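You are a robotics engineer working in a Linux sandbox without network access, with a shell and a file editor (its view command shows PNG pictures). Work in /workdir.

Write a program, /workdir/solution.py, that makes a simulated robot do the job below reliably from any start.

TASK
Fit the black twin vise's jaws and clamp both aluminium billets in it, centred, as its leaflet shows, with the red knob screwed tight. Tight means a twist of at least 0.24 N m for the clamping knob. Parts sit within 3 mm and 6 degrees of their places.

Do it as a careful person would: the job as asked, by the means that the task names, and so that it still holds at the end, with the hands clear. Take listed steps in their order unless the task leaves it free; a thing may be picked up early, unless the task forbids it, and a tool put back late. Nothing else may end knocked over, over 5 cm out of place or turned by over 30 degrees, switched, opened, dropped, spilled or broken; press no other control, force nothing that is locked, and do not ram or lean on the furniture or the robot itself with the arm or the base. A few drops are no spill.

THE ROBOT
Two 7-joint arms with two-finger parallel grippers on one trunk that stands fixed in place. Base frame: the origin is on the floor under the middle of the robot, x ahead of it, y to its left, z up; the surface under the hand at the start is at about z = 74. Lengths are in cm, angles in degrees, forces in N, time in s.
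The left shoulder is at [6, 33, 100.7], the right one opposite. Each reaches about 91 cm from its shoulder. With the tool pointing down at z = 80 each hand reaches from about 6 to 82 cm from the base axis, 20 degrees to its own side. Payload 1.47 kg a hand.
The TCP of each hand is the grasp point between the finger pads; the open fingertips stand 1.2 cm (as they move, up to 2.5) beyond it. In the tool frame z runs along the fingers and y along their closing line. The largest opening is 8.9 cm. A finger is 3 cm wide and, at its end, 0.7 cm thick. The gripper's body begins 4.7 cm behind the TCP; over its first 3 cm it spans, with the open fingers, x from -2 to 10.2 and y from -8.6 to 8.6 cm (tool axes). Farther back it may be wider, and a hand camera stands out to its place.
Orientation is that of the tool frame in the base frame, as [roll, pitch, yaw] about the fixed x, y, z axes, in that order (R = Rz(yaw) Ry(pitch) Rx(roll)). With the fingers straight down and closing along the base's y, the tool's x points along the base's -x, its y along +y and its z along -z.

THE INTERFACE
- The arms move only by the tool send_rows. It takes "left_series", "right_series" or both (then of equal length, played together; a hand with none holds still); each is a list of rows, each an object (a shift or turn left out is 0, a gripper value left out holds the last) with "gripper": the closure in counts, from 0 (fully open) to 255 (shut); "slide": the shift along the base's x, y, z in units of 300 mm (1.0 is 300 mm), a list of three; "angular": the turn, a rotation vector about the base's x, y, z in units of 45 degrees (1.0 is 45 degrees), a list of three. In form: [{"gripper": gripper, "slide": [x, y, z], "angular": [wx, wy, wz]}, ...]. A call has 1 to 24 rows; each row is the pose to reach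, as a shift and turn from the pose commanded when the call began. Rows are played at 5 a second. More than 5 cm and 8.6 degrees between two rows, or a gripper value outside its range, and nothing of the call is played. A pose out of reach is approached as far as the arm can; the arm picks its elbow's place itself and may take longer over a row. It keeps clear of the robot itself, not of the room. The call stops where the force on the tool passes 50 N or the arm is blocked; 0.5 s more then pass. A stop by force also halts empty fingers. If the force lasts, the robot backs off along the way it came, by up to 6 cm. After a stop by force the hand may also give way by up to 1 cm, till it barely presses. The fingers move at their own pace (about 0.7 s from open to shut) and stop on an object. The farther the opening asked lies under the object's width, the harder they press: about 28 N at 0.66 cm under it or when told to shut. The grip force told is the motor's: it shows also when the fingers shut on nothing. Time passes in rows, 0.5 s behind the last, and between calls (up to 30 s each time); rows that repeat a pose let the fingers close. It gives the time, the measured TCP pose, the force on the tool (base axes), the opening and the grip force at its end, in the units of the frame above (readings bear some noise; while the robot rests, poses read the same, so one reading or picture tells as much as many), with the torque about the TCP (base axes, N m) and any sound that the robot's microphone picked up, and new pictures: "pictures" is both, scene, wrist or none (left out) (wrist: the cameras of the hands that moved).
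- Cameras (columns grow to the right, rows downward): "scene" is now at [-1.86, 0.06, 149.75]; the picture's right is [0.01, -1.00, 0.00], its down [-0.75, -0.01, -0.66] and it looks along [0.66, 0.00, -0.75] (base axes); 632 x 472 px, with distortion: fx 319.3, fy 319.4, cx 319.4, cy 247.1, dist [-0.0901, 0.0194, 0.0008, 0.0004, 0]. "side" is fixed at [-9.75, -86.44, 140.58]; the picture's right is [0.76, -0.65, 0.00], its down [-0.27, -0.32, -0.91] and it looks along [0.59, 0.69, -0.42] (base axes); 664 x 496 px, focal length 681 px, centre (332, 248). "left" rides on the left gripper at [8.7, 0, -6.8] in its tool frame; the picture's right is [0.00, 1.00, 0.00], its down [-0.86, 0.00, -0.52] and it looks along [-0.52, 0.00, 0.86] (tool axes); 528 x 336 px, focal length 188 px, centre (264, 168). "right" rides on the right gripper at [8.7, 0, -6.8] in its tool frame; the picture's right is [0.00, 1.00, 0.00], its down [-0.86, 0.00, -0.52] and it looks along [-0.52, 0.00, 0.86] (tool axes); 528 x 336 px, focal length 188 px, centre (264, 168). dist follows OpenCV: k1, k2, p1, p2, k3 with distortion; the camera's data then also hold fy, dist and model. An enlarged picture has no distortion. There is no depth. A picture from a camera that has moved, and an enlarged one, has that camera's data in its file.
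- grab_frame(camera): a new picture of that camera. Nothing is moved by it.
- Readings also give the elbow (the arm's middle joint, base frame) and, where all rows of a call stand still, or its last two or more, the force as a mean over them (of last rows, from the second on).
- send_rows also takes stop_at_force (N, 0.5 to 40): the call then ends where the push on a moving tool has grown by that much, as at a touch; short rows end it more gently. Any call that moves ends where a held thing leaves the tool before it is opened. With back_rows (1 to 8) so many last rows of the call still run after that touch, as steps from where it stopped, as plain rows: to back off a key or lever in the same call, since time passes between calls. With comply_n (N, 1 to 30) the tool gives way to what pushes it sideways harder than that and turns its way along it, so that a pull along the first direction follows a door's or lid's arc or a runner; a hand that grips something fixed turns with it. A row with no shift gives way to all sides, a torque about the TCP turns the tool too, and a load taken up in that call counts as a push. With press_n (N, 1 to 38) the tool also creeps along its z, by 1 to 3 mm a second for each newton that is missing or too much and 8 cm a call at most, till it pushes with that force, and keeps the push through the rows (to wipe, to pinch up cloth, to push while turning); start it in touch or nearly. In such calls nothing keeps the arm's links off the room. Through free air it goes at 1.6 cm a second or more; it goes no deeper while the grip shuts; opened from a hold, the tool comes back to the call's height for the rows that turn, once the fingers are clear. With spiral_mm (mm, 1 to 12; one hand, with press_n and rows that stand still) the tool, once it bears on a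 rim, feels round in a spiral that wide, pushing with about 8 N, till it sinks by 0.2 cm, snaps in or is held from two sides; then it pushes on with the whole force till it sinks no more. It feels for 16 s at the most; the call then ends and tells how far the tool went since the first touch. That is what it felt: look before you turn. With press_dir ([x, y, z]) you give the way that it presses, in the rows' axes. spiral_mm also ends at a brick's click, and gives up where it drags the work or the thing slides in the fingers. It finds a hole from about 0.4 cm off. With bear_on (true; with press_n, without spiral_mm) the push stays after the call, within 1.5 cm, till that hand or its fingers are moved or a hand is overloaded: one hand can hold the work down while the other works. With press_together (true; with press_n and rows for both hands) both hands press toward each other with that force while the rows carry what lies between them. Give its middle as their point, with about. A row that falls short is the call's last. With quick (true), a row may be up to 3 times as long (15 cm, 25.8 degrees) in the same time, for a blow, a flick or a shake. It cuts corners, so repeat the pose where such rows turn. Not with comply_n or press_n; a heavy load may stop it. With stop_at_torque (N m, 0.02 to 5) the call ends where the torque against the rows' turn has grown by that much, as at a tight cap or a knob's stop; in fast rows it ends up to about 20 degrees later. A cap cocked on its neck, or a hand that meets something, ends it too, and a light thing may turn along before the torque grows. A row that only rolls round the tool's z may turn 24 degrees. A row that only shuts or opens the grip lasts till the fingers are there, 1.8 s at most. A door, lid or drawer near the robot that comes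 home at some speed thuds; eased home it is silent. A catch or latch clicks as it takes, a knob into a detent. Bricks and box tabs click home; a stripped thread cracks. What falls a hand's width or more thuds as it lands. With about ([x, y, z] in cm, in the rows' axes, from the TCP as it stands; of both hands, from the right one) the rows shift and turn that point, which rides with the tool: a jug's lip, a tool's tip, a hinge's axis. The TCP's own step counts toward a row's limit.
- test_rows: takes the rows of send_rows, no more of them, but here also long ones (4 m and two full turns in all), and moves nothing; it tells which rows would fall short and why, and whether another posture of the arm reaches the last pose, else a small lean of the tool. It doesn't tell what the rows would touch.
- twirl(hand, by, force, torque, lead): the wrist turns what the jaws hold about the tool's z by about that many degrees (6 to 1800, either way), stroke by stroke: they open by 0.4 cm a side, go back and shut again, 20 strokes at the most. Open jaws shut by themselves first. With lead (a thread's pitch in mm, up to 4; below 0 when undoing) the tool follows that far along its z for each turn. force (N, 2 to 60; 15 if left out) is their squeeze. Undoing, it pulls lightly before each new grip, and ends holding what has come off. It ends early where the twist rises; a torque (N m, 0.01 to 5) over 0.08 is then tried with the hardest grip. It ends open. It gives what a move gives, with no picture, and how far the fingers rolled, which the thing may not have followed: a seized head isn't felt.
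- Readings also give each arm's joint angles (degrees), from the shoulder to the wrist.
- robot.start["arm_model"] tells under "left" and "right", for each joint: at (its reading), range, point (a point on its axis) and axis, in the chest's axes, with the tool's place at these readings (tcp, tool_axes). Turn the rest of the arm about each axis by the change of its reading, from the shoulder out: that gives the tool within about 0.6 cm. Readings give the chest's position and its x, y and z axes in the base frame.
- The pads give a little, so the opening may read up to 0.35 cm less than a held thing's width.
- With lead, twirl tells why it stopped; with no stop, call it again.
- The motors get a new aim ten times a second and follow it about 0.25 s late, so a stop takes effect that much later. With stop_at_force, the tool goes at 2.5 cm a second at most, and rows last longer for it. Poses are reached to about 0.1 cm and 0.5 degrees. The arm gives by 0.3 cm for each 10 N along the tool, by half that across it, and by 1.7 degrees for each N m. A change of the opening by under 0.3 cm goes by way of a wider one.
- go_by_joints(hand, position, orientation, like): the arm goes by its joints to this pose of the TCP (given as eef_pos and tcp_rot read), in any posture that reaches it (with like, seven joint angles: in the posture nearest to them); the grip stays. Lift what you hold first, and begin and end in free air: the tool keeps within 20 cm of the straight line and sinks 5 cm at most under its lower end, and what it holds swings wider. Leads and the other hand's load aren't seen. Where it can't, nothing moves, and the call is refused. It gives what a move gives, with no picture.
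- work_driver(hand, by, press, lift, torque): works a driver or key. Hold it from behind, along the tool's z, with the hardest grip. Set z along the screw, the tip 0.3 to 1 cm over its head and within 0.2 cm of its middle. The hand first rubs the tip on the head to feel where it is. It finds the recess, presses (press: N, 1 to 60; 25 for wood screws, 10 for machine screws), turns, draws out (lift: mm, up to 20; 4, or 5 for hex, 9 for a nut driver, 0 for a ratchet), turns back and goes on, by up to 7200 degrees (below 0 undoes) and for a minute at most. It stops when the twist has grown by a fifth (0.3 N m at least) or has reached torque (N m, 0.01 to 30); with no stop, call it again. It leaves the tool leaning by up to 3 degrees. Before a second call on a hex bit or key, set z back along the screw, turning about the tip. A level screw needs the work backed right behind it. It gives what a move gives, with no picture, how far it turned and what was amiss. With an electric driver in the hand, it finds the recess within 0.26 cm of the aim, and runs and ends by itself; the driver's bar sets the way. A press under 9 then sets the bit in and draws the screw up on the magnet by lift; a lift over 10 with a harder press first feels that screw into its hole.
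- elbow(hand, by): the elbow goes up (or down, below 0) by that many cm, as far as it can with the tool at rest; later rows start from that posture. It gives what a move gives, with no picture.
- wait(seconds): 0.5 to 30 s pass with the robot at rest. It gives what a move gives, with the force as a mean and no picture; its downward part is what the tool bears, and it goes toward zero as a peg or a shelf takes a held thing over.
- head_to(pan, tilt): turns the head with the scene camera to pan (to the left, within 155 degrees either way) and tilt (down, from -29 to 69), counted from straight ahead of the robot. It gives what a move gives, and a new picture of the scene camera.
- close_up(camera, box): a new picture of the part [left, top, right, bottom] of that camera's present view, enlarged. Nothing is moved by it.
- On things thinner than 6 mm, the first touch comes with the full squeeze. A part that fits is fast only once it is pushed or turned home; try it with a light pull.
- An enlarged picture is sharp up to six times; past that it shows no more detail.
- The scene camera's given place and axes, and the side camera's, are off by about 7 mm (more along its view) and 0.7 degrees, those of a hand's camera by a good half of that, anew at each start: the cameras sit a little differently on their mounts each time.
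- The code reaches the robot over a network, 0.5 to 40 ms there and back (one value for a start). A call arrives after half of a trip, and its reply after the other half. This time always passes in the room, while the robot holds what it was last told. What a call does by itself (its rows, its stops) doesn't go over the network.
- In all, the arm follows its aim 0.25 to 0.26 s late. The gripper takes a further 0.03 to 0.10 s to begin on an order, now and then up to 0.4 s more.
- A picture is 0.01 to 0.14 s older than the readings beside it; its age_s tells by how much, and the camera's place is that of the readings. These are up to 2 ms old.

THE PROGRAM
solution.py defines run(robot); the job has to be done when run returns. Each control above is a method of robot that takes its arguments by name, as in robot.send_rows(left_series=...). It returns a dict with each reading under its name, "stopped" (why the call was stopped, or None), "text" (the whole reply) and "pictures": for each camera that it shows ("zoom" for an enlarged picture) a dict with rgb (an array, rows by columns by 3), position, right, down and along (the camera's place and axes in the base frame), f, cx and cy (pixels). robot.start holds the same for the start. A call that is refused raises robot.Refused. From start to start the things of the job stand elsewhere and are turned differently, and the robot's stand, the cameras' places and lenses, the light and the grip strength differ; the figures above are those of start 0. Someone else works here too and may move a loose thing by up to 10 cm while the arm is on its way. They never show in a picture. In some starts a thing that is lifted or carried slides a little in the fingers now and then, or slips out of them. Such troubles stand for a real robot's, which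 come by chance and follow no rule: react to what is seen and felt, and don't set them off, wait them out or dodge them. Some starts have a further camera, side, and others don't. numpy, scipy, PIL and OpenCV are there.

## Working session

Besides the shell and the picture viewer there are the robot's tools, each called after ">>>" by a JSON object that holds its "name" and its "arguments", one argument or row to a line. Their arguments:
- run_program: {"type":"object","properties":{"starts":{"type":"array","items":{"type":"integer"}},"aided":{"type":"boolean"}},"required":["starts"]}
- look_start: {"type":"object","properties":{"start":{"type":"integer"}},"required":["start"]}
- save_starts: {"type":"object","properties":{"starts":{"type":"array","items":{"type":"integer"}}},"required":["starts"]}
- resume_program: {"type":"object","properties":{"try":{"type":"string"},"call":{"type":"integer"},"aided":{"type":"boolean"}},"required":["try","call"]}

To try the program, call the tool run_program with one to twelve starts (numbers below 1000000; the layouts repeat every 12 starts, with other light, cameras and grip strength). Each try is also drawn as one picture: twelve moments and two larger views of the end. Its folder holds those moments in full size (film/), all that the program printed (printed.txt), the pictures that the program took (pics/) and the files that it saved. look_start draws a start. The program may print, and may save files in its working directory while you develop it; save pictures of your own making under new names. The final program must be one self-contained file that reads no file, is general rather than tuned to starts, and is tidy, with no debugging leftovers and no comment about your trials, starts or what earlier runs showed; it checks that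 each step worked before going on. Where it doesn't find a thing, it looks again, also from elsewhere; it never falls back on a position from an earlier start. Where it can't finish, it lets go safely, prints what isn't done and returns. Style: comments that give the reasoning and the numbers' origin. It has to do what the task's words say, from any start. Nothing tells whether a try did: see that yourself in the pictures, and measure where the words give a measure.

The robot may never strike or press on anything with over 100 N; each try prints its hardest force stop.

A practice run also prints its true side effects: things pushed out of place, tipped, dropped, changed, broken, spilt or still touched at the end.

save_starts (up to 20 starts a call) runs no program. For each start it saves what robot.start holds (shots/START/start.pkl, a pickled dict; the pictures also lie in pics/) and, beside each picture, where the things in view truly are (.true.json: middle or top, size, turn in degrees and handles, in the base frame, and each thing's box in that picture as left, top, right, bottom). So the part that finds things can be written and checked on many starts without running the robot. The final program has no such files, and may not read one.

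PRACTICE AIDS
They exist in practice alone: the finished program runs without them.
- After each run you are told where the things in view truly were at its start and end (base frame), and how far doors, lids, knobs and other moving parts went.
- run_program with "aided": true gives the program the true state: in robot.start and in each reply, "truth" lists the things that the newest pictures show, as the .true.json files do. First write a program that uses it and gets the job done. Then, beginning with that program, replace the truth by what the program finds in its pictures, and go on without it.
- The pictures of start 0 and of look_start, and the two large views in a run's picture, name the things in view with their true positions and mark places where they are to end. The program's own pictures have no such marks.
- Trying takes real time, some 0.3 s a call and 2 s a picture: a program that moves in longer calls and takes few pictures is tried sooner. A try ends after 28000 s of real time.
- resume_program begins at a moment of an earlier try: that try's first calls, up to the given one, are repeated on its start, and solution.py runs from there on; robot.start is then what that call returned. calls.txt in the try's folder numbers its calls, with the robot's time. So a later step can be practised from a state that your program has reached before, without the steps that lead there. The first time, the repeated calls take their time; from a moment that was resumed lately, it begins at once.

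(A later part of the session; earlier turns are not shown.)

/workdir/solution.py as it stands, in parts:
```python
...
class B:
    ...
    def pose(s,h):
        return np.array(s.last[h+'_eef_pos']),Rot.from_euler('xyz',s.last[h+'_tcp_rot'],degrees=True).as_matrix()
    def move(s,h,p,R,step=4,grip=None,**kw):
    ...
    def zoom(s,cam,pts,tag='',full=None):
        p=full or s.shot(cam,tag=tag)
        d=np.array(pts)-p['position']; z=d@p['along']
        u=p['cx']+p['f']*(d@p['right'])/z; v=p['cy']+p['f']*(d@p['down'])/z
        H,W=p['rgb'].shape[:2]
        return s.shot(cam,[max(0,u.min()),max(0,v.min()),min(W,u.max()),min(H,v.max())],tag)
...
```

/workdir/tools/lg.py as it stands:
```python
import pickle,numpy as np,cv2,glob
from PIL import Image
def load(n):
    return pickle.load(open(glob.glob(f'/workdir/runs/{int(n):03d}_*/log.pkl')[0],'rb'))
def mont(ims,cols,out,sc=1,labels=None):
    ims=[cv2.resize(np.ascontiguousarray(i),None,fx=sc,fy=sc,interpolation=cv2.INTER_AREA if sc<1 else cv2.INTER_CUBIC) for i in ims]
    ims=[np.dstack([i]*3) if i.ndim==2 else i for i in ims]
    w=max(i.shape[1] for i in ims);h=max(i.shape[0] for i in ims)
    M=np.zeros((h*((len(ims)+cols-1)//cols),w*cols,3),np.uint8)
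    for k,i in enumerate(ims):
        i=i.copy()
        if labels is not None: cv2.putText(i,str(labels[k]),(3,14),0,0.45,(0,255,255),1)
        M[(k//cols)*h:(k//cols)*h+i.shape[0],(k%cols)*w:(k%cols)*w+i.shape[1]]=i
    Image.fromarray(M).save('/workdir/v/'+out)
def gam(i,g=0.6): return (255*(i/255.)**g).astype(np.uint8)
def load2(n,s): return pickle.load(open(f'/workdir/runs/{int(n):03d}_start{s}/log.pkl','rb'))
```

View /workdir/v/a.png

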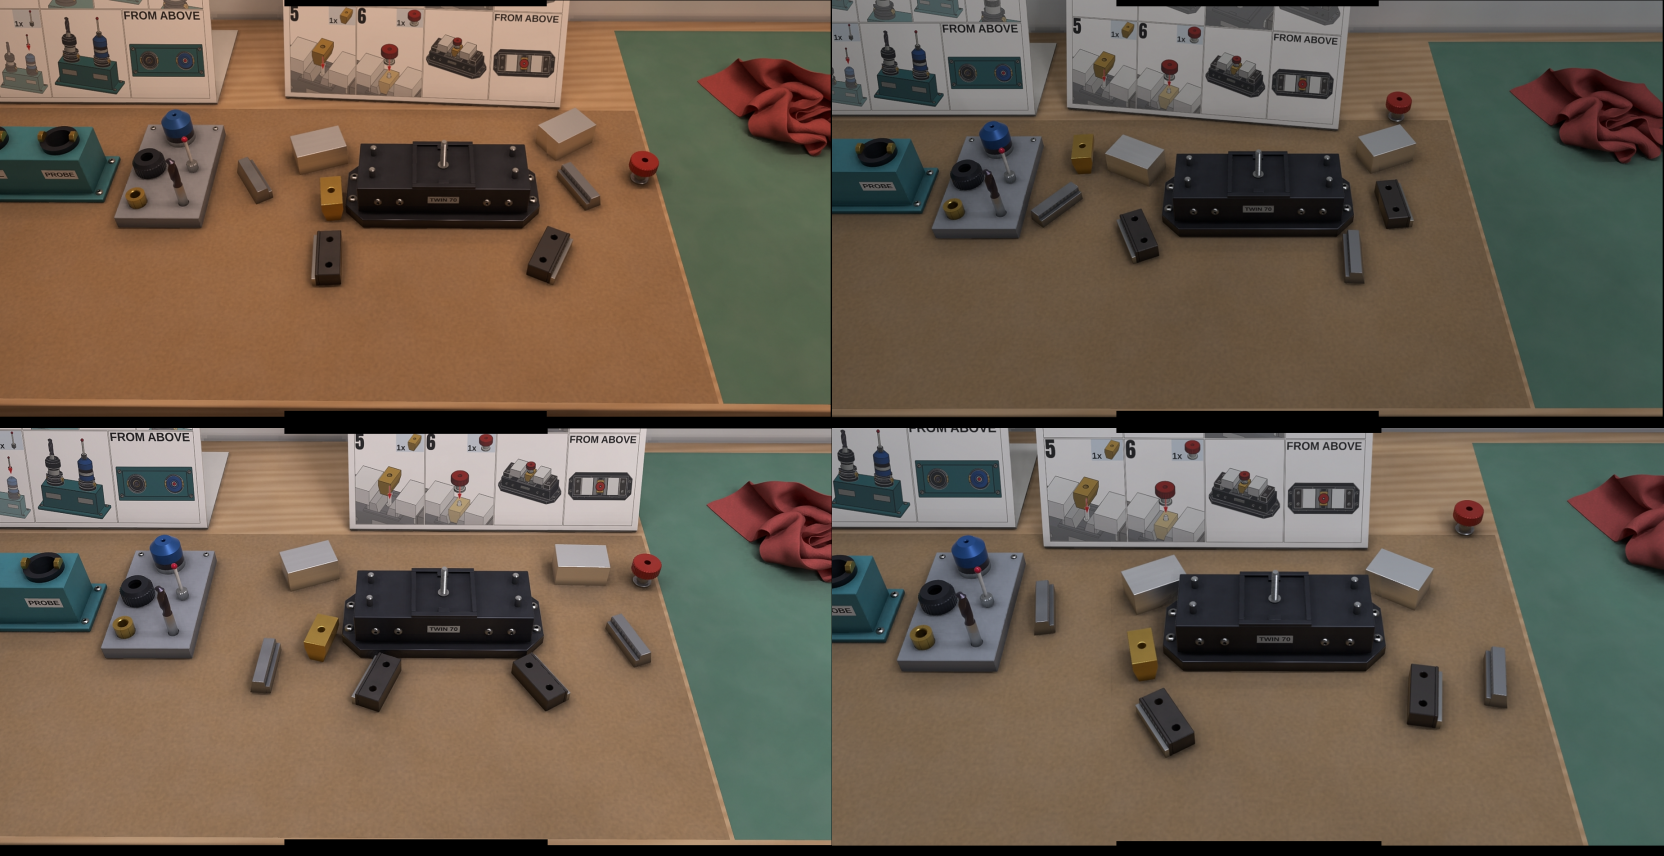

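```bash
cd /workdir && python3 -c "
import sys; sys.path.insert(0,'tools')
from lg import *
L=load2(7,4)
mont([p['rgb'] for p in L if p['cam']=='right' and p['tag']=='cal'],3,'c.png',.8)
L=load(5)
mont([L[i]['rgb'] for i in (1,3,9,11,17,19,25,27,0)],3,'d.png',.8)
"; ls runs/001_start0/pics runs/003_start2/*
```

```text
runs/001_start0/pics:
000_left.json
000_left.png
000_right.json
000_right.png
000_scene.json
000_scene.png
000_side.json
000_side.png
001_left.json
001_left.png
001_right.json
001_right.png
001_scene.json
001_scene.png
002_zoom.json
002_zoom.png
003_zoom.json
003_zoom.png
004_zoom.json
004_zoom.png
005_zoom.json
005_zoom.png
006_zoom.json
006_zoom.png
007_zoom.json
007_zoom.png
008_zoom.json
008_zoom.png
009_zoom.json
009_zoom.png
010_zoom.json
010_zoom.png
011_zoom.json
011_zoom.png
012_zoom.json
012_zoom.png
013_zoom.json
013_zoom.png

runs/003_start2/pics:
000_left.json
000_left.png
000_right.json
000_right.png
000_scene.json
000_scene.png
000_side.json
000_side.png
```

View /workdir/v/c.png

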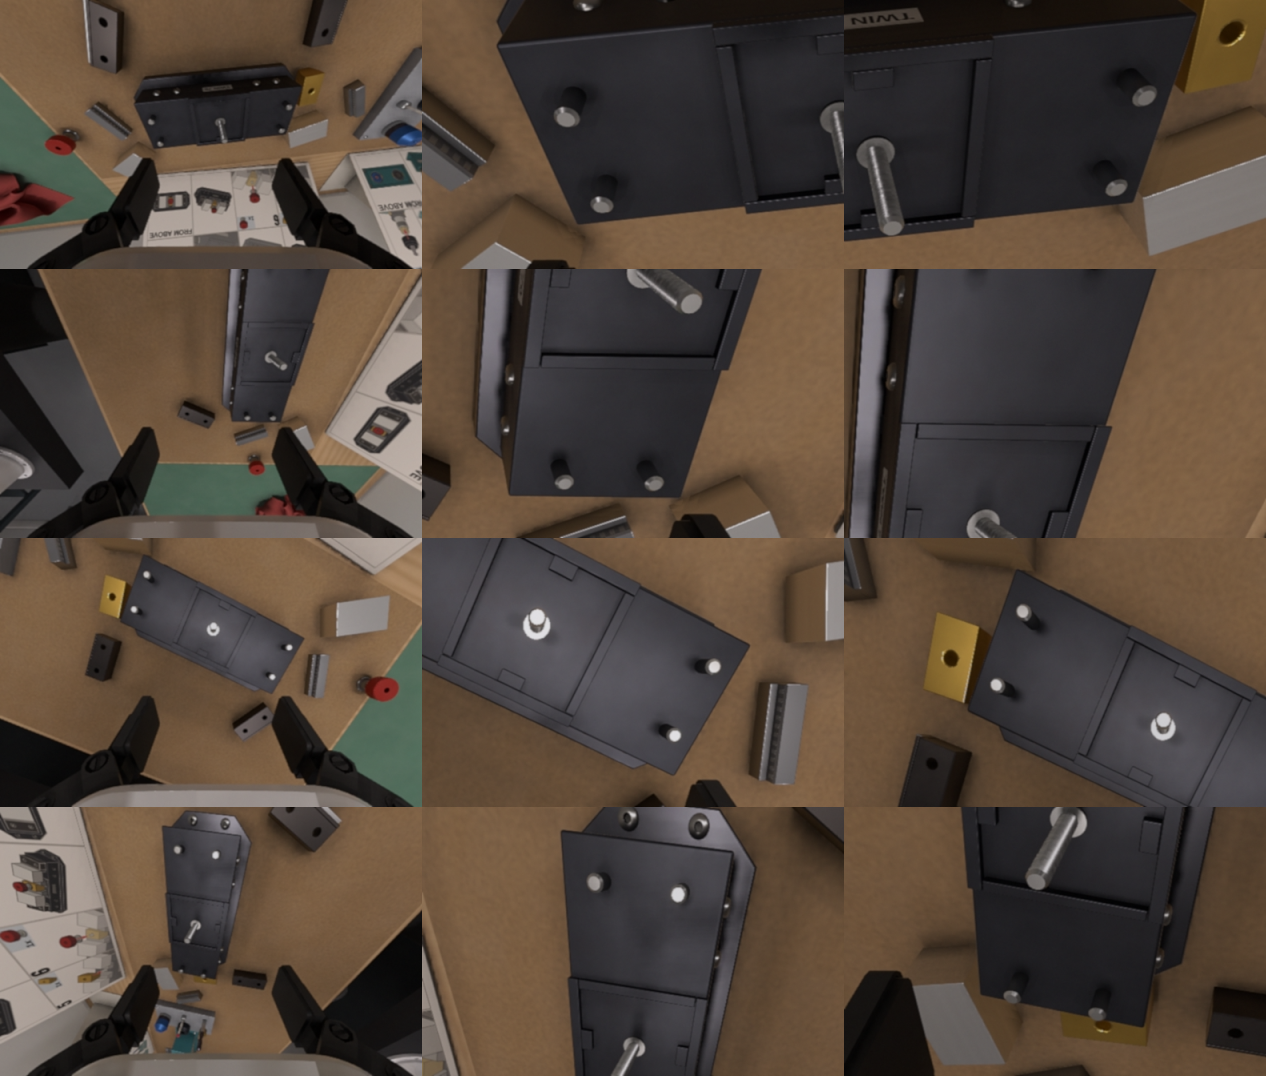

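View /workdir/v/d.png

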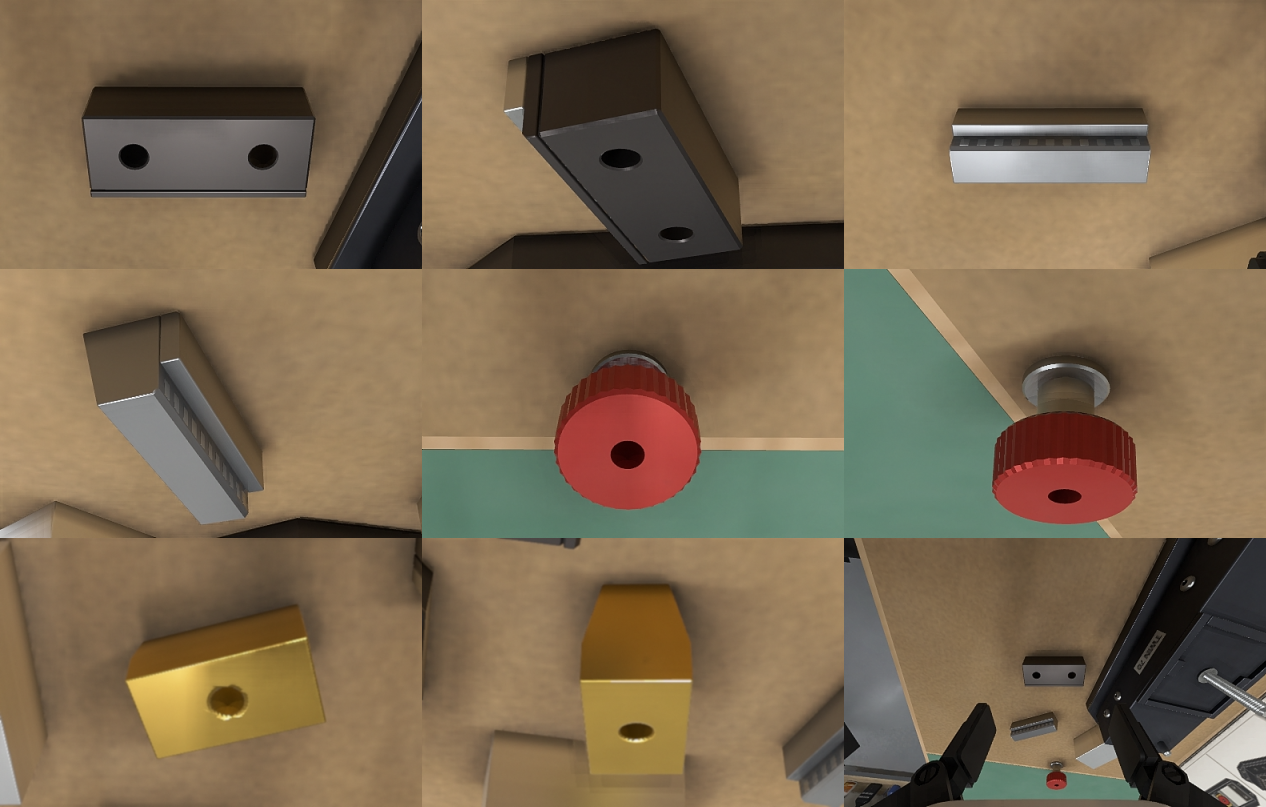

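```bash
mkdir -p /workdir/src && cd /workdir/src && cat > 10_geometry.py <<'EOF'
from itertools import product

import cv2
import numpy as np
from numpy.linalg import inv, norm
from scipy import ndimage
from scipy.optimize import least_squares
from scipy.spatial import ConvexHull, cKDTree
from scipy.spatial.transform import Rotation


class Setback(Exception):
    """A step did not work; it may after another look."""


class GiveUp(Exception):
    """The job cannot go on."""


# ---------------------------------------------------------------------------
# Poses: 4 x 4 matrices, in cm; angles in degrees
# ---------------------------------------------------------------------------

UP = np.array([0.0, 0.0, 1.0])


def turn(vector):
    return cv2.Rodrigues(np.radians(np.asarray(vector, float)))[0]


def frame(place=(0, 0, 0), axes=np.eye(3)):
    pose = np.eye(4)
    pose[:3, :3], pose[:3, 3] = axes, place
    return pose


def level(x=0.0, y=0.0, z=0.0, yaw=0.0):
    return frame((x, y, z), turn(UP * yaw))


def raised(pose, height):
    return level(z=height) @ pose


def apply(pose, points):
    return np.asarray(points) @ pose[:3, :3].T + pose[:3, 3]


def nudged(pose, step, axes=np.eye(3)):
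    """The pose shifted by step[:3] and turned in place by step[3:], both in these axes."""
    return frame(pose[:3, 3] + axes @ step[:3], turn(axes @ step[3:]) @ pose[:3, :3])


def offset(start, end):
    """The step that nudges start onto end."""
    spin = Rotation.from_matrix(end[:3, :3] @ start[:3, :3].T).as_rotvec(degrees=True)
    return np.r_[end[:3, 3] - start[:3, 3], spin]


def bearing(vector):
    return np.degrees(np.arctan2(vector[1], vector[0]))


def slant(vector):
    """The angle of a unit vector from straight up."""
    return np.degrees(np.arccos(np.clip(vector[2], -1, 1)))


def wrap(angle):
    return (angle + 180) % 360 - 180


def span(reach, step):
    count = round(reach / step)
    return np.arange(-count, count + 1) * step


def grid(*ticks):
    return np.stack(np.meshgrid(*ticks, indexing="ij"), -1).astype(float)
EOF
cat > 20_shapes.py <<'EOF'
# ---------------------------------------------------------------------------
# The kit. All sizes were measured in close-ups from the hand cameras.
# ---------------------------------------------------------------------------

class Shape:
    """A rigid thing: the edges that show in pictures, and the convex lumps it is made of."""

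    def __init__(self, name):
        self.name = name
        self.edges = np.zeros((0, 2, 3))  # short pieces, each matched on its own
        self.lumps = []                   # the bounding planes of each lump
        self.corners = np.zeros((0, 3))
        self.skin = np.zeros((0, 3))      # points all over the surface

    def line(self, start, end, piece=0.7):
        points = np.linspace(start, end, max(round(norm(np.subtract(end, start)) / piece), 1) + 1)
        self.edges = np.r_[self.edges, np.stack([points[:-1], points[1:]], 1)]

    def loop(self, points, piece=0.7):
        for start, end in zip(points, np.roll(points, -1, 0)):
            self.line(start, end, piece)

    def lump(self, *rings):
        points = np.concatenate(rings)
        planes = np.unique(ConvexHull(points).equations.round(6), axis=0)
        self.lumps.append(planes)
        self.corners = np.r_[self.corners, points]
        ticks = [np.linspace(low, high, int((high - low) / 0.6) + 2)
                 for low, high in zip(points.min(0), points.max(0))]
        cells = grid(*ticks).reshape(-1, 3)
        depth = -(cells @ planes[:, :3].T + planes[:, 3]).max(1)
        self.skin = np.r_[self.skin, points, cells[(depth > -0.01) & (depth < 0.3)]]

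    def lumps_at(self, pose):
        return [planes @ inv(pose) for planes in self.lumps]


def circle(x, y, z, radius, count=12):
    """A polygon whose sides run along this circle on average."""
    angles = np.arange(count) * 2 * np.pi / count
    radius /= np.cos(np.pi / count) ** (2 / 3)
    return np.c_[x + radius * np.cos(angles), y + radius * np.sin(angles), np.full(count, z)]


def oblong(x, y, z):
    return np.array([[-x, -y, z], [x, -y, z], [x, y, z], [-x, y, z]], float)


def block(*ranges):
    return grid(*ranges).reshape(-1, 3)


def bar(name, length, outline, pieces, holes=()):
    """A part with one (x, z) outline all along y; its origin is under the middle of its top."""
    shape = Shape(name)
    near, far = (np.insert(np.array(outline, float), 1, y, axis=1) for y in (-length / 2, length / 2))
    shape.loop(near)
    shape.loop(far)
    for start, end in zip(near, far):
        shape.line(start, end)
    for piece in pieces:
        shape.lump(near[piece], far[piece])
    for x, y, radius in holes:
        shape.loop(circle(x, y, near[:, 2].max(), radius, 10))
    return shape


def knob_shape():
    shape = Shape("clamping knob")
    for z, radius, count in ((3.7, 0.43, 10), (3.7, 1.74, 20), (2.2, 1.76, 20), (0.3, 1.25, 12)):
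        shape.loop(circle(0, 0, z, radius, count))
    for low, high, radius in ((2.2, 3.7, 1.74), (0.3, 2.2, 0.8), (0, 0.3, 1.24)):
        shape.lump(circle(0, 0, low, radius, 20), circle(0, 0, high, radius, 20))
    return shape


def vise_shape():
    """The origin is the middle of the bed, x runs along it."""
    shape = Shape("vise")
    shape.loop(oblong(11, 4.2, 0), 1.0)
    shape.lump(oblong(11, 4.2, 0), oblong(11, 4.2, -4.4))
    half = np.array([(10.4, -5.55), (12.69, -2.95), (12.69, 2.95), (10.4, 5.55)])
    flange = np.insert(np.r_[half, -half], 2, -4.4, axis=1)
    shape.loop(flange, 3.0)
    shape.lump(flange, flange * [1, 1, 0] - UP * BED_HEIGHT)
    # The rim of the pocket that takes the sliding jaws.
    shape.loop(oblong(3.96, 4.2, 0.45), 1.0)
    shape.loop(oblong(3.46, 3.56, 0.45), 1.0)
    for side in (-1, 1):
        shape.lump(block((-3.96, 3.96), (3.56 * side, 4.2 * side), (0, 0.45)))
        shape.lump(block((3.46 * side, 3.96 * side), (-4.2, 4.2), (0, 0.45)))
    # Dowel pins, stud and the collar at the stud's foot.
    for x, y, top in [(x, y, PIN_TOP) for x in (-9.1, 9.1) for y in (-2, 2)] + [(0, 0, STUD_TOP)]:
        shape.loop(circle(x, y, top - 0.12, 0.4))
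        shape.lump(circle(x, y, 0, 0.39), circle(x, y, top - 0.12, 0.39), circle(x, y, top, 0.27))
    shape.loop(circle(0, 0, 0.29, 0.7))
    return shape


BED_HEIGHT, PIN_TOP, STUD_TOP = 6.0, 1.48, 4.42
VISE = vise_shape()
# The jaws have their ledges toward +x.
STEPPED = [[0, 1, 2, 3], [0, 3, 4, 5]]
FIXED = bar("fixed jaw", 7, [(-1.5, 0), (2.05, 0), (2.05, 1.4), (1.5, 1.4), (1.5, 2.2), (-1.5, 2.2)],
            STEPPED, holes=[(-0.1, -2, 0.43), (-0.1, 2, 0.43)])
SLIDING = bar("sliding jaw", 7, [(-1.3, 0), (1.2, 0), (1.2, 1.4), (0.74, 1.4), (0.74, 2.2), (-0.74, 2.2)],
              STEPPED)
BILLET = bar("aluminium billet", 7, [(-2.25, 0), (2.25, 0), (2.25, 3.5), (-2.25, 3.5)], [[0, 1, 2, 3]])
WEDGE = bar("brass wedge", 5, [(-0.9, 0), (0.9, 0), (1.4, 2.05), (1.4, 3.2), (-1.4, 3.2), (-1.4, 2.05)],
            [[0, 1, 2, 3, 4, 5]], holes=[(0, 0, 0.47)])
KNOB = knob_shape()
EOF
cat > 30_vision.py <<'EOF'
# ---------------------------------------------------------------------------
# Measuring: a shape's edges are laid onto the edges in pictures
# ---------------------------------------------------------------------------

class View:
    """A picture without distortion, and where its camera was."""

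    def __init__(self, rgb, focal, centre, pose):
        self.rgb, self.focal, self.pose = rgb, focal, pose
        self.centre = np.array(centre) - 0.5  # counted from the first pixel's middle
        self.size = np.array(rgb.shape[1::-1])
        # Square roots give the black parts' edges about the weight of the bright ones'.
        self.tones = cv2.GaussianBlur(np.sqrt((rgb + np.float32(10)) * 400), (0, 0), 0.8)

    def pixels(self, points):
        local = apply(inv(self.pose), points)
        return local[..., :2] / np.maximum(local[..., 2:], 0.01) * self.focal + self.centre

    def shows(self, pixels):
        return ((pixels > 3) & (pixels < self.size - 4)).all(-1)

    def scale(self, pose):
        """Pixels per cm at this pose."""
        return self.focal / max((inv(self.pose) @ pose)[2, 3], 5.0)


def sample(image, pixels):
    table = pixels.reshape(len(pixels), -1, 2).astype(np.float32)
    values = cv2.remap(image, table, None, cv2.INTER_LINEAR, borderMode=cv2.BORDER_REPLICATE)
    return values.reshape(pixels.shape[:-1] + image.shape[2:])


def hidden(points, eye, lumps):
    """Which of the points have one of the lumps between them and the eye."""
    covered = np.zeros(len(points), bool)
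    for planes in lumps:
        height = points @ planes[:, :3].T + planes[:, 3] + 0.03  # a lump's own edges stay outside it
        climb = (eye - points) @ planes[:, :3].T
        climb[np.abs(climb) < 1e-9] = 1e-9
        cut = -height / climb
        enter = np.where(climb < 0, cut, 0).max(1, initial=0)
        leave = np.where(climb > 0, cut, 1).min(1, initial=1)
        covered |= enter < leave
    return covered


def edges_in_sight(view, shape, pose, cover):
    """The edge pieces that the view shows: their middles (shape's frame), runs and normals (pixels)."""
    edges = apply(pose, shape.edges)
    ends = view.pixels(edges)
    runs = ends[:, 1] - ends[:, 0]
    seen = view.shows(ends.mean(1)) & (norm(runs, axis=1) > 1)
    seen &= ~hidden(edges.mean(1), view.pose[:3, 3], shape.lumps_at(pose) + list(cover))
    runs = runs[seen]
    return shape.edges[seen].mean(1), runs, runs[:, ::-1] * [1, -1] / norm(runs, axis=1, keepdims=True)


def search(view, shape, poses, shifts, blur, cover=()):
    """Of all these poses, each moved by all these shifts, the one whose edges agree best."""
    tones = cv2.GaussianBlur(view.tones, (0, 0), max(blur * view.scale(poses[0]), 0.5))
    gain = max(blur * view.scale(poses[0]), 1.0) / 8
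    across, down = (cv2.Sobel(tones, cv2.CV_32F, *way, scale=gain) for way in ((1, 0), (0, 1)))
    # The gradient's doubled angle ignores which side is the brighter; its length levels off.
    xx, yy, xy = (across ** 2).sum(2), (down ** 2).sum(2), (across * down).sum(2)
    field = np.dstack([xx - yy, 2 * xy]) / (xx + yy + 25)[..., None]
    best = (-np.inf, poses[0])
    for pose in poses:
        points, _, normals = edges_in_sight(view, shape, pose, cover)
        if len(points):
            wanted = np.c_[normals[:, 0] ** 2 - normals[:, 1] ** 2, 2 * normals.prod(1)]
            found = sample(field, view.pixels(apply(pose, points) + shifts[:, None]))
            scores = np.maximum((found * wanted).sum(2), 0).sum(1)
            if scores.max() > best[0]:
                best = (scores.max(), frame(shifts[scores.argmax()]) @ pose)
    return best[1]


def match(view, shape, pose, cover, reach):
    """For each edge piece in sight, the likeliest picture edge within reach (pixels) across it."""
    points, runs, normals = edges_in_sight(view, shape, pose, cover)
    middles = view.pixels(apply(pose, points))
    if not len(points):
        return points, middles, normals, np.zeros(0)
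    steps = span(reach + 1, 0.5)
    taps = (middles[:, None, None] + normals[:, None, None] * steps[:, None, None]
            + runs[:, None, None] * np.linspace(-0.4, 0.4, 7)[:, None])
    profile = sample(view.tones, taps).mean(2)
    slope = norm(profile[:, 2:] - profile[:, :-2], axis=2)
    before, at, after, steps = slope[:, :-2], slope[:, 1:-1], slope[:, 2:], steps[2:-2]
    merit = ((at > before) & (at >= after)) * np.sqrt(at) * np.exp(-0.85 * (steps / reach) ** 2)
    pick = np.arange(len(points)), merit.argmax(1)
    before, at, after = before[pick], at[pick], after[pick]
    shift = steps[pick[1]] + 0.25 * np.clip((before - after) / (before - 2 * at + after - 1e-6), -1, 1)
    strength = (merit[pick] > 0) * at ** 2 / (at ** 2 + 4 ** 2)  # grain gives slopes of 1 to 2
    return points, middles + normals * shift[:, None], normals, strength


class Fit:
    """The pose near guess at which the shape's edges lie on those in the views.

    play is how far the guess may be off (three shifts and three turns, in these axes), reach how far
    edges are sought at first (cm), cover the lumps of other things that may hide it. Afterwards share
    tells what part of the edges in sight was found, and support how many pieces that is.
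    """

    def __init__(self, views, shape, guess, play, reach, cover=(), axes=np.eye(3)):
        step, prior = np.zeros(6), np.diag(np.array(play, float) ** -2)
        for shrink in (1, 0.7, 0.5, 0.35, 0.25, 0.1, 0):
            reaches = [max(max(reach * shrink, 0.07) * view.scale(guess), 2.5) for view in views]
            matches = [match(view, shape, nudged(guess, step, axes), cover, within)
                       for view, within in zip(views, reaches)]

            def misses(trial):
                pose = nudged(guess, trial, axes)
                return np.concatenate([((view.pixels(apply(pose, points)) - aims) * normals).sum(1)
                                       for view, (points, aims, normals, _) in zip(views, matches)])

            strength = np.concatenate([found[3] for found in matches])
            width = np.repeat(reaches, [len(found[3]) for found in matches]) / 2
            miss = misses(step)
            slopes = np.array([misses(step + 1e-3 * way) - miss for way in np.eye(6)]).T / 1e-3
            change = np.zeros(6)
            for _ in range(6):  # reweighted, so that wrong matches drop out
                weight = strength / (1 + ((miss + slopes @ change) / width) ** 2) ** 2
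                firmness = slopes.T @ (slopes * (weight / width ** 2)[:, None]) + prior
                change = -np.linalg.solve(firmness, slopes.T @ (weight / width ** 2 * miss) + prior @ step)
            step = step + change
        self.shape, self.pose, self.spread = shape, nudged(guess, step, axes), inv(firmness)
        self.support = (strength / (1 + ((miss + slopes @ change) / width) ** 4)).sum()
        self.share = self.support / max(len(strength), 15)
EOF
cat > /workdir/build.py <<'EOF'
#!/usr/bin/env python3
"""build.py [final]: concatenates src/*.py. Lines ending in '# DEV' and src/*_dev.py are left out of the final."""
import glob,sys,re
final='final' in sys.argv
parts=[]
for f in sorted(glob.glob('/workdir/src/*.py')):
    if final and f.endswith('_dev.py'): continue
    t=open(f).read()
    if final: t=''.join(l for l in t.splitlines(True) if not l.rstrip().endswith('# DEV'))
    parts.append(t.strip('\n'))
s='\n\n\n'.join(parts)+'\n'
s=s.replace('"""\n\n\nfrom itertools','"""\n\nfrom itertools')
open('/workdir/tools/sol.py','w').write(s)
if 'lib' not in sys.argv: open('/workdir/solution.py','w').write(s)
compile(s,'solution.py','exec'); print(len(s.splitlines()),'lines')
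EOF
cd /workdir && python3 build.py lib && cat > tools/off.py <<'EOF'
from sol import *
from lg import *
np.set_printoptions(suppress=True,precision=2,linewidth=170)
def campose(p):
    U,_,V=np.linalg.svd(np.array([p['right'],p['down'],p['along']]).T); return frame(p['position'],U@V)
def stitched(T):
    f=T[0]['f']; c=np.max([[p['cx']*f/p['f'],p['cy']*f/p['f']] for p in T],0)
    sz=np.max([c+(np.array(p['rgb'].shape[1::-1])-[p['cx'],p['cy']])*f/p['f'] for p in T],0).astype(int)
    W=np.zeros((sz[1],sz[0],3),np.uint8)
    for p in T:
        k=f/p['f']; M=np.array([[k,0,c[0]-.5-k*(p['cx']-.5)],[0,k,c[1]-.5-k*(p['cy']-.5)]])
        cv2.warpAffine(p['rgb'],M,tuple(sz),W,borderMode=cv2.BORDER_TRANSPARENT)
    return View(W,f,c,campose(T[0]))
def tcp(p):
    r=p['read'];h=p['cam']; return frame(r[h+'_eef_pos'],Rotation.from_euler('xyz',r[h+'_tcp_rot'],degrees=True).as_matrix())
def drawon(im,v,shape,T,cover=(),col=(0,255,0),sc=1):
    P,runs,n=edges_in_sight(v,shape,T,cover); m=v.pixels(apply(T,P))
    for a,r in zip(m,runs):
        cv2.line(im,tuple((((a-r*.25+.5)*sc-.5)*16).astype(int)),tuple((((a+r*.25+.5)*sc-.5)*16).astype(int)),col,1,cv2.LINE_AA,4)
    return im
def truepose(t):
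    n=t['name']; sh={s.name:s for s in (FIXED,SLIDING,BILLET,WEDGE,KNOB)}.get(n)
    if sh is None: return None,None
    T=level(*t['centre'][:2],t['foot_top_z'][0],t['yaw']+(180 if sh is FIXED else 0))
    return sh,T@level(-(sh.corners[:,0].max()+sh.corners[:,0].min())/2)
EOF
cat > tools/t8.py <<'EOF'
from off import *
import time
for s in range(12):
    L=load2(7,s); v=stitched([p for p in L if p['tag']=='tile'])
    t0=time.time()
    T=search(v,VISE,[level(68,-3,80,90+a) for a in (-4,0,4)],grid(span(4,.25),span(4,.25),[0]).reshape(-1,3),.12)
    F=Fit([v],VISE,T,(2,2,1,.7,.7,5),.4)
    d=offset(level(68,-3,80,90),F.pose)
    v.pose=level(68,-3,80,90)@inv(F.pose)@v.pose
    g=grid(np.arange(42,80),np.arange(-30,28),[74]).reshape(-1,3); board=np.median(sample(v.rgb,v.pixels(g)),0)
    print(s,d,'%.2f'%F.share,'board',board,'%.1fs'%(time.time()-t0))
    def col(P):
        c=np.log((np.median(sample(v.rgb,v.pixels(P)),0)+4)/(board+4)); return '(%.2f %.2f %.2f)'%(c.mean(),c[1]-c[0],c[2]-c[0])
    o=[]
    for t in L[0]['truth']:
        sh,T=truepose(t)
        if sh: o.append(sh.name[:2]+col(apply(T,grid(span(.5,.1),span(1.2,.2),[sh.corners[:,2].max()]).reshape(-1,3))))
    for n,P in (('bed',(68,3,80)),('mat',(60,-42,74)),('wood',(92,-33,74)),('tray',(66,34,75.4))): o.append(n+col(grid(span(.5,.1),span(.5,.1),[0]).reshape(-1,3)+P))
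    print('   ',' '.join(o))
EOF
cd tools && python3 t8.py
```

```text
324 lines
0 [ 0.38  1.19 -0.75  0.61  0.26  0.03] 0.89 board [168. 130.  93.] 0.2s
    fi(-0.55 0.15 0.41) sl(0.02 0.21 0.51) al(0.37 0.20 0.49) fi(-0.53 0.15 0.42) sl(0.18 0.21 0.52) al(0.46 0.20 0.49) br(-0.10 -0.00 -0.45) cl(-0.44 -0.84 -0.64) bed(-0.77 0.22 0.59) mat(-0.07 0.50 0.64) wood(0.15 0.03 0.03) tray(0.20 0.22 0.55)
1 [-0.54  0.21 -0.18  0.36  0.21 -0.22] 0.86 board [129. 103.  71.] 0.2s
    fi(-0.56 0.15 0.42) sl(0.15 0.21 0.52) al(0.39 0.20 0.49) fi(-0.59 0.13 0.40) sl(0.06 0.21 0.51) al(0.41 0.20 0.48) br(-0.09 -0.02 -0.46) cl(-0.47 -0.85 -0.66) bed(-0.79 0.22 0.59) mat(-0.07 0.49 0.65) wood(0.18 0.01 0.04) tray(0.19 0.23 0.56)
2 [-0.83 -0.44 -2.15  0.16  0.96 -0.86] 0.90 board [133. 105.  75.] 0.1s
    fi(-0.60 0.14 0.43) sl(0.06 0.22 0.53) al(0.41 0.21 0.50) fi(-0.56 0.15 0.42) sl(0.09 0.21 0.51) al(0.43 0.21 0.49) br(-0.17 -0.01 -0.47) cl(-0.45 -0.84 -0.65) bed(-0.79 0.23 0.61) mat(-0.08 0.50 0.65) wood(0.11 0.03 0.04) tray(0.18 0.24 0.57)
3 [ 0.11  0.34  0.94  0.17 -0.3   0.05] 0.88 board [125.  98.  66.] 0.2s
    fi(-0.57 0.15 0.43) sl(0.19 0.20 0.53) al(0.40 0.20 0.49) fi(-0.57 0.15 0.43) sl(0.10 0.22 0.54) al(0.45 0.20 0.50) br(-0.09 -0.02 -0.44) cl(-0.48 -0.89 -0.68) bed(-0.78 0.21 0.61) mat(-0.07 0.49 0.66) wood(0.14 -0.00 0.02) tray(0.20 0.22 0.56)
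4 [-0.07 -0.85  1.43 -0.04 -0.22 -0.42] 0.88 board [144.  99.  65.] 0.1s
    fi(-0.56 0.13 0.41) sl(0.00 0.21 0.52) al(0.39 0.21 0.50) fi(-0.54 0.13 0.40) sl(0.05 0.21 0.52) al(0.37 0.22 0.51) br(-0.09 -0.01 -0.45) cl(-0.49 -0.88 -0.68) bed(-0.80 0.21 0.59) mat(-0.09 0.49 0.65) wood(0.21 0.02 0.05) tray(0.19 0.23 0.56)
5 [-0.68  0.41 -1.33 -0.15  1.11  0.2 ] 0.88 board [118.  95.  71.] 0.1s
    fi(-0.64 0.15 0.43) sl(0.19 0.23 0.54) al(0.40 0.20 0.49) fi(-0.60 0.13 0.41) sl(0.12 0.22 0.53) al(0.43 0.21 0.49) br(-0.17 -0.01 -0.46) cl(-0.46 -0.86 -0.68) bed(-0.81 0.23 0.62) mat(-0.09 0.50 0.66) wood(0.20 0.01 0.03) tray(0.20 0.23 0.56)
6 [-2.49 -0.4   0.17 -0.01  0.71 -0.19] 0.88 board [116.  94.  71.] 0.2s
    fi(-0.55 0.15 0.43) sl(0.10 0.21 0.53) al(0.40 0.20 0.48) fi(-0.51 0.15 0.44) sl(0.06 0.21 0.51) al(0.42 0.20 0.46) br(-0.18 -0.02 -0.48) cl(-0.42 -0.87 -0.68) bed(-0.80 0.23 0.61) mat(-0.10 0.50 0.65) wood(0.21 0.01 0.02) tray(0.18 0.22 0.56)
7 [ 0.76 -0.62  1.81 -0.12 -0.6  -0.27] 0.87 board [115.  90.  63.] 0.1s
    fi(-0.60 0.14 0.44) sl(0.04 0.20 0.51) al(0.40 0.21 0.49) fi(-0.50 0.15 0.41) sl(0.05 0.21 0.50) al(0.41 0.20 0.48) br(-0.18 -0.02 -0.47) cl(-0.43 -0.87 -0.68) bed(-0.80 0.24 0.62) mat(-0.07 0.49 0.65) wood(0.21 0.02 0.02) tray(0.20 0.23 0.56)
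8 [-0.54  1.11  0.17 -0.02  0.68 -0.05] 0.88 board [100.  81.  62.] 0.1s
    fi(-0.63 0.16 0.41) sl(0.01 0.23 0.53) al(0.41 0.21 0.48) fi(-0.63 0.16 0.41) sl(0.15 0.22 0.52) al(0.41 0.22 0.49) br(-0.15 -0.01 -0.46) cl(-0.49 -0.86 -0.69) bed(-0.84 0.23 0.62) mat(-0.09 0.52 0.67) wood(0.15 0.13 0.14) tray(0.18 0.23 0.55)
9 [ 0.46 -0.95  1.    0.04 -0.39 -0.39] 0.90 board [143. 113.  87.] 0.1s
    fi(-0.59 0.15 0.43) sl(0.07 0.21 0.51) al(0.36 0.20 0.47) fi(-0.55 0.15 0.42) sl(0.08 0.22 0.51) al(0.43 0.21 0.47) br(-0.08 -0.01 -0.46) cl(-0.46 -0.86 -0.67) bed(-0.78 0.23 0.61) mat(-0.09 0.50 0.64) wood(0.55 0.18 0.42) tray(0.17 0.23 0.55)
10 [ 0.03 -0.8   0.76 -0.27  0.47  0.04] 0.85 board [128. 106.  80.] 0.2s
    fi(-0.59 0.15 0.44) sl(0.06 0.22 0.52) al(0.37 0.20 0.48) fi(-0.52 0.14 0.42) sl(0.07 0.22 0.52) al(0.44 0.20 0.49) br(-0.16 -0.02 -0.46) cl(-0.46 -0.86 -0.68) bed(-0.80 0.23 0.62) mat(-0.10 0.50 0.65) wood(0.19 0.02 0.04) tray(0.19 0.22 0.56)
11 [-0.68 -0.37  0.46 -0.04  0.12 -0.38] 0.87 board [122. 101.  79.] 0.1s
    fi(-0.54 0.15 0.42) sl(-0.01 0.21 0.51) al(0.42 0.20 0.47) fi(-0.55 0.15 0.42) sl(0.09 0.21 0.51) al(0.41 0.21 0.49) br(-0.06 -0.01 -0.45) cl(-0.49 -0.87 -0.68) bed(-0.80 0.23 0.61) mat(-0.09 0.50 0.64) wood(0.21 0.01 0.02) tray(0.19 0.22 0.55)
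```

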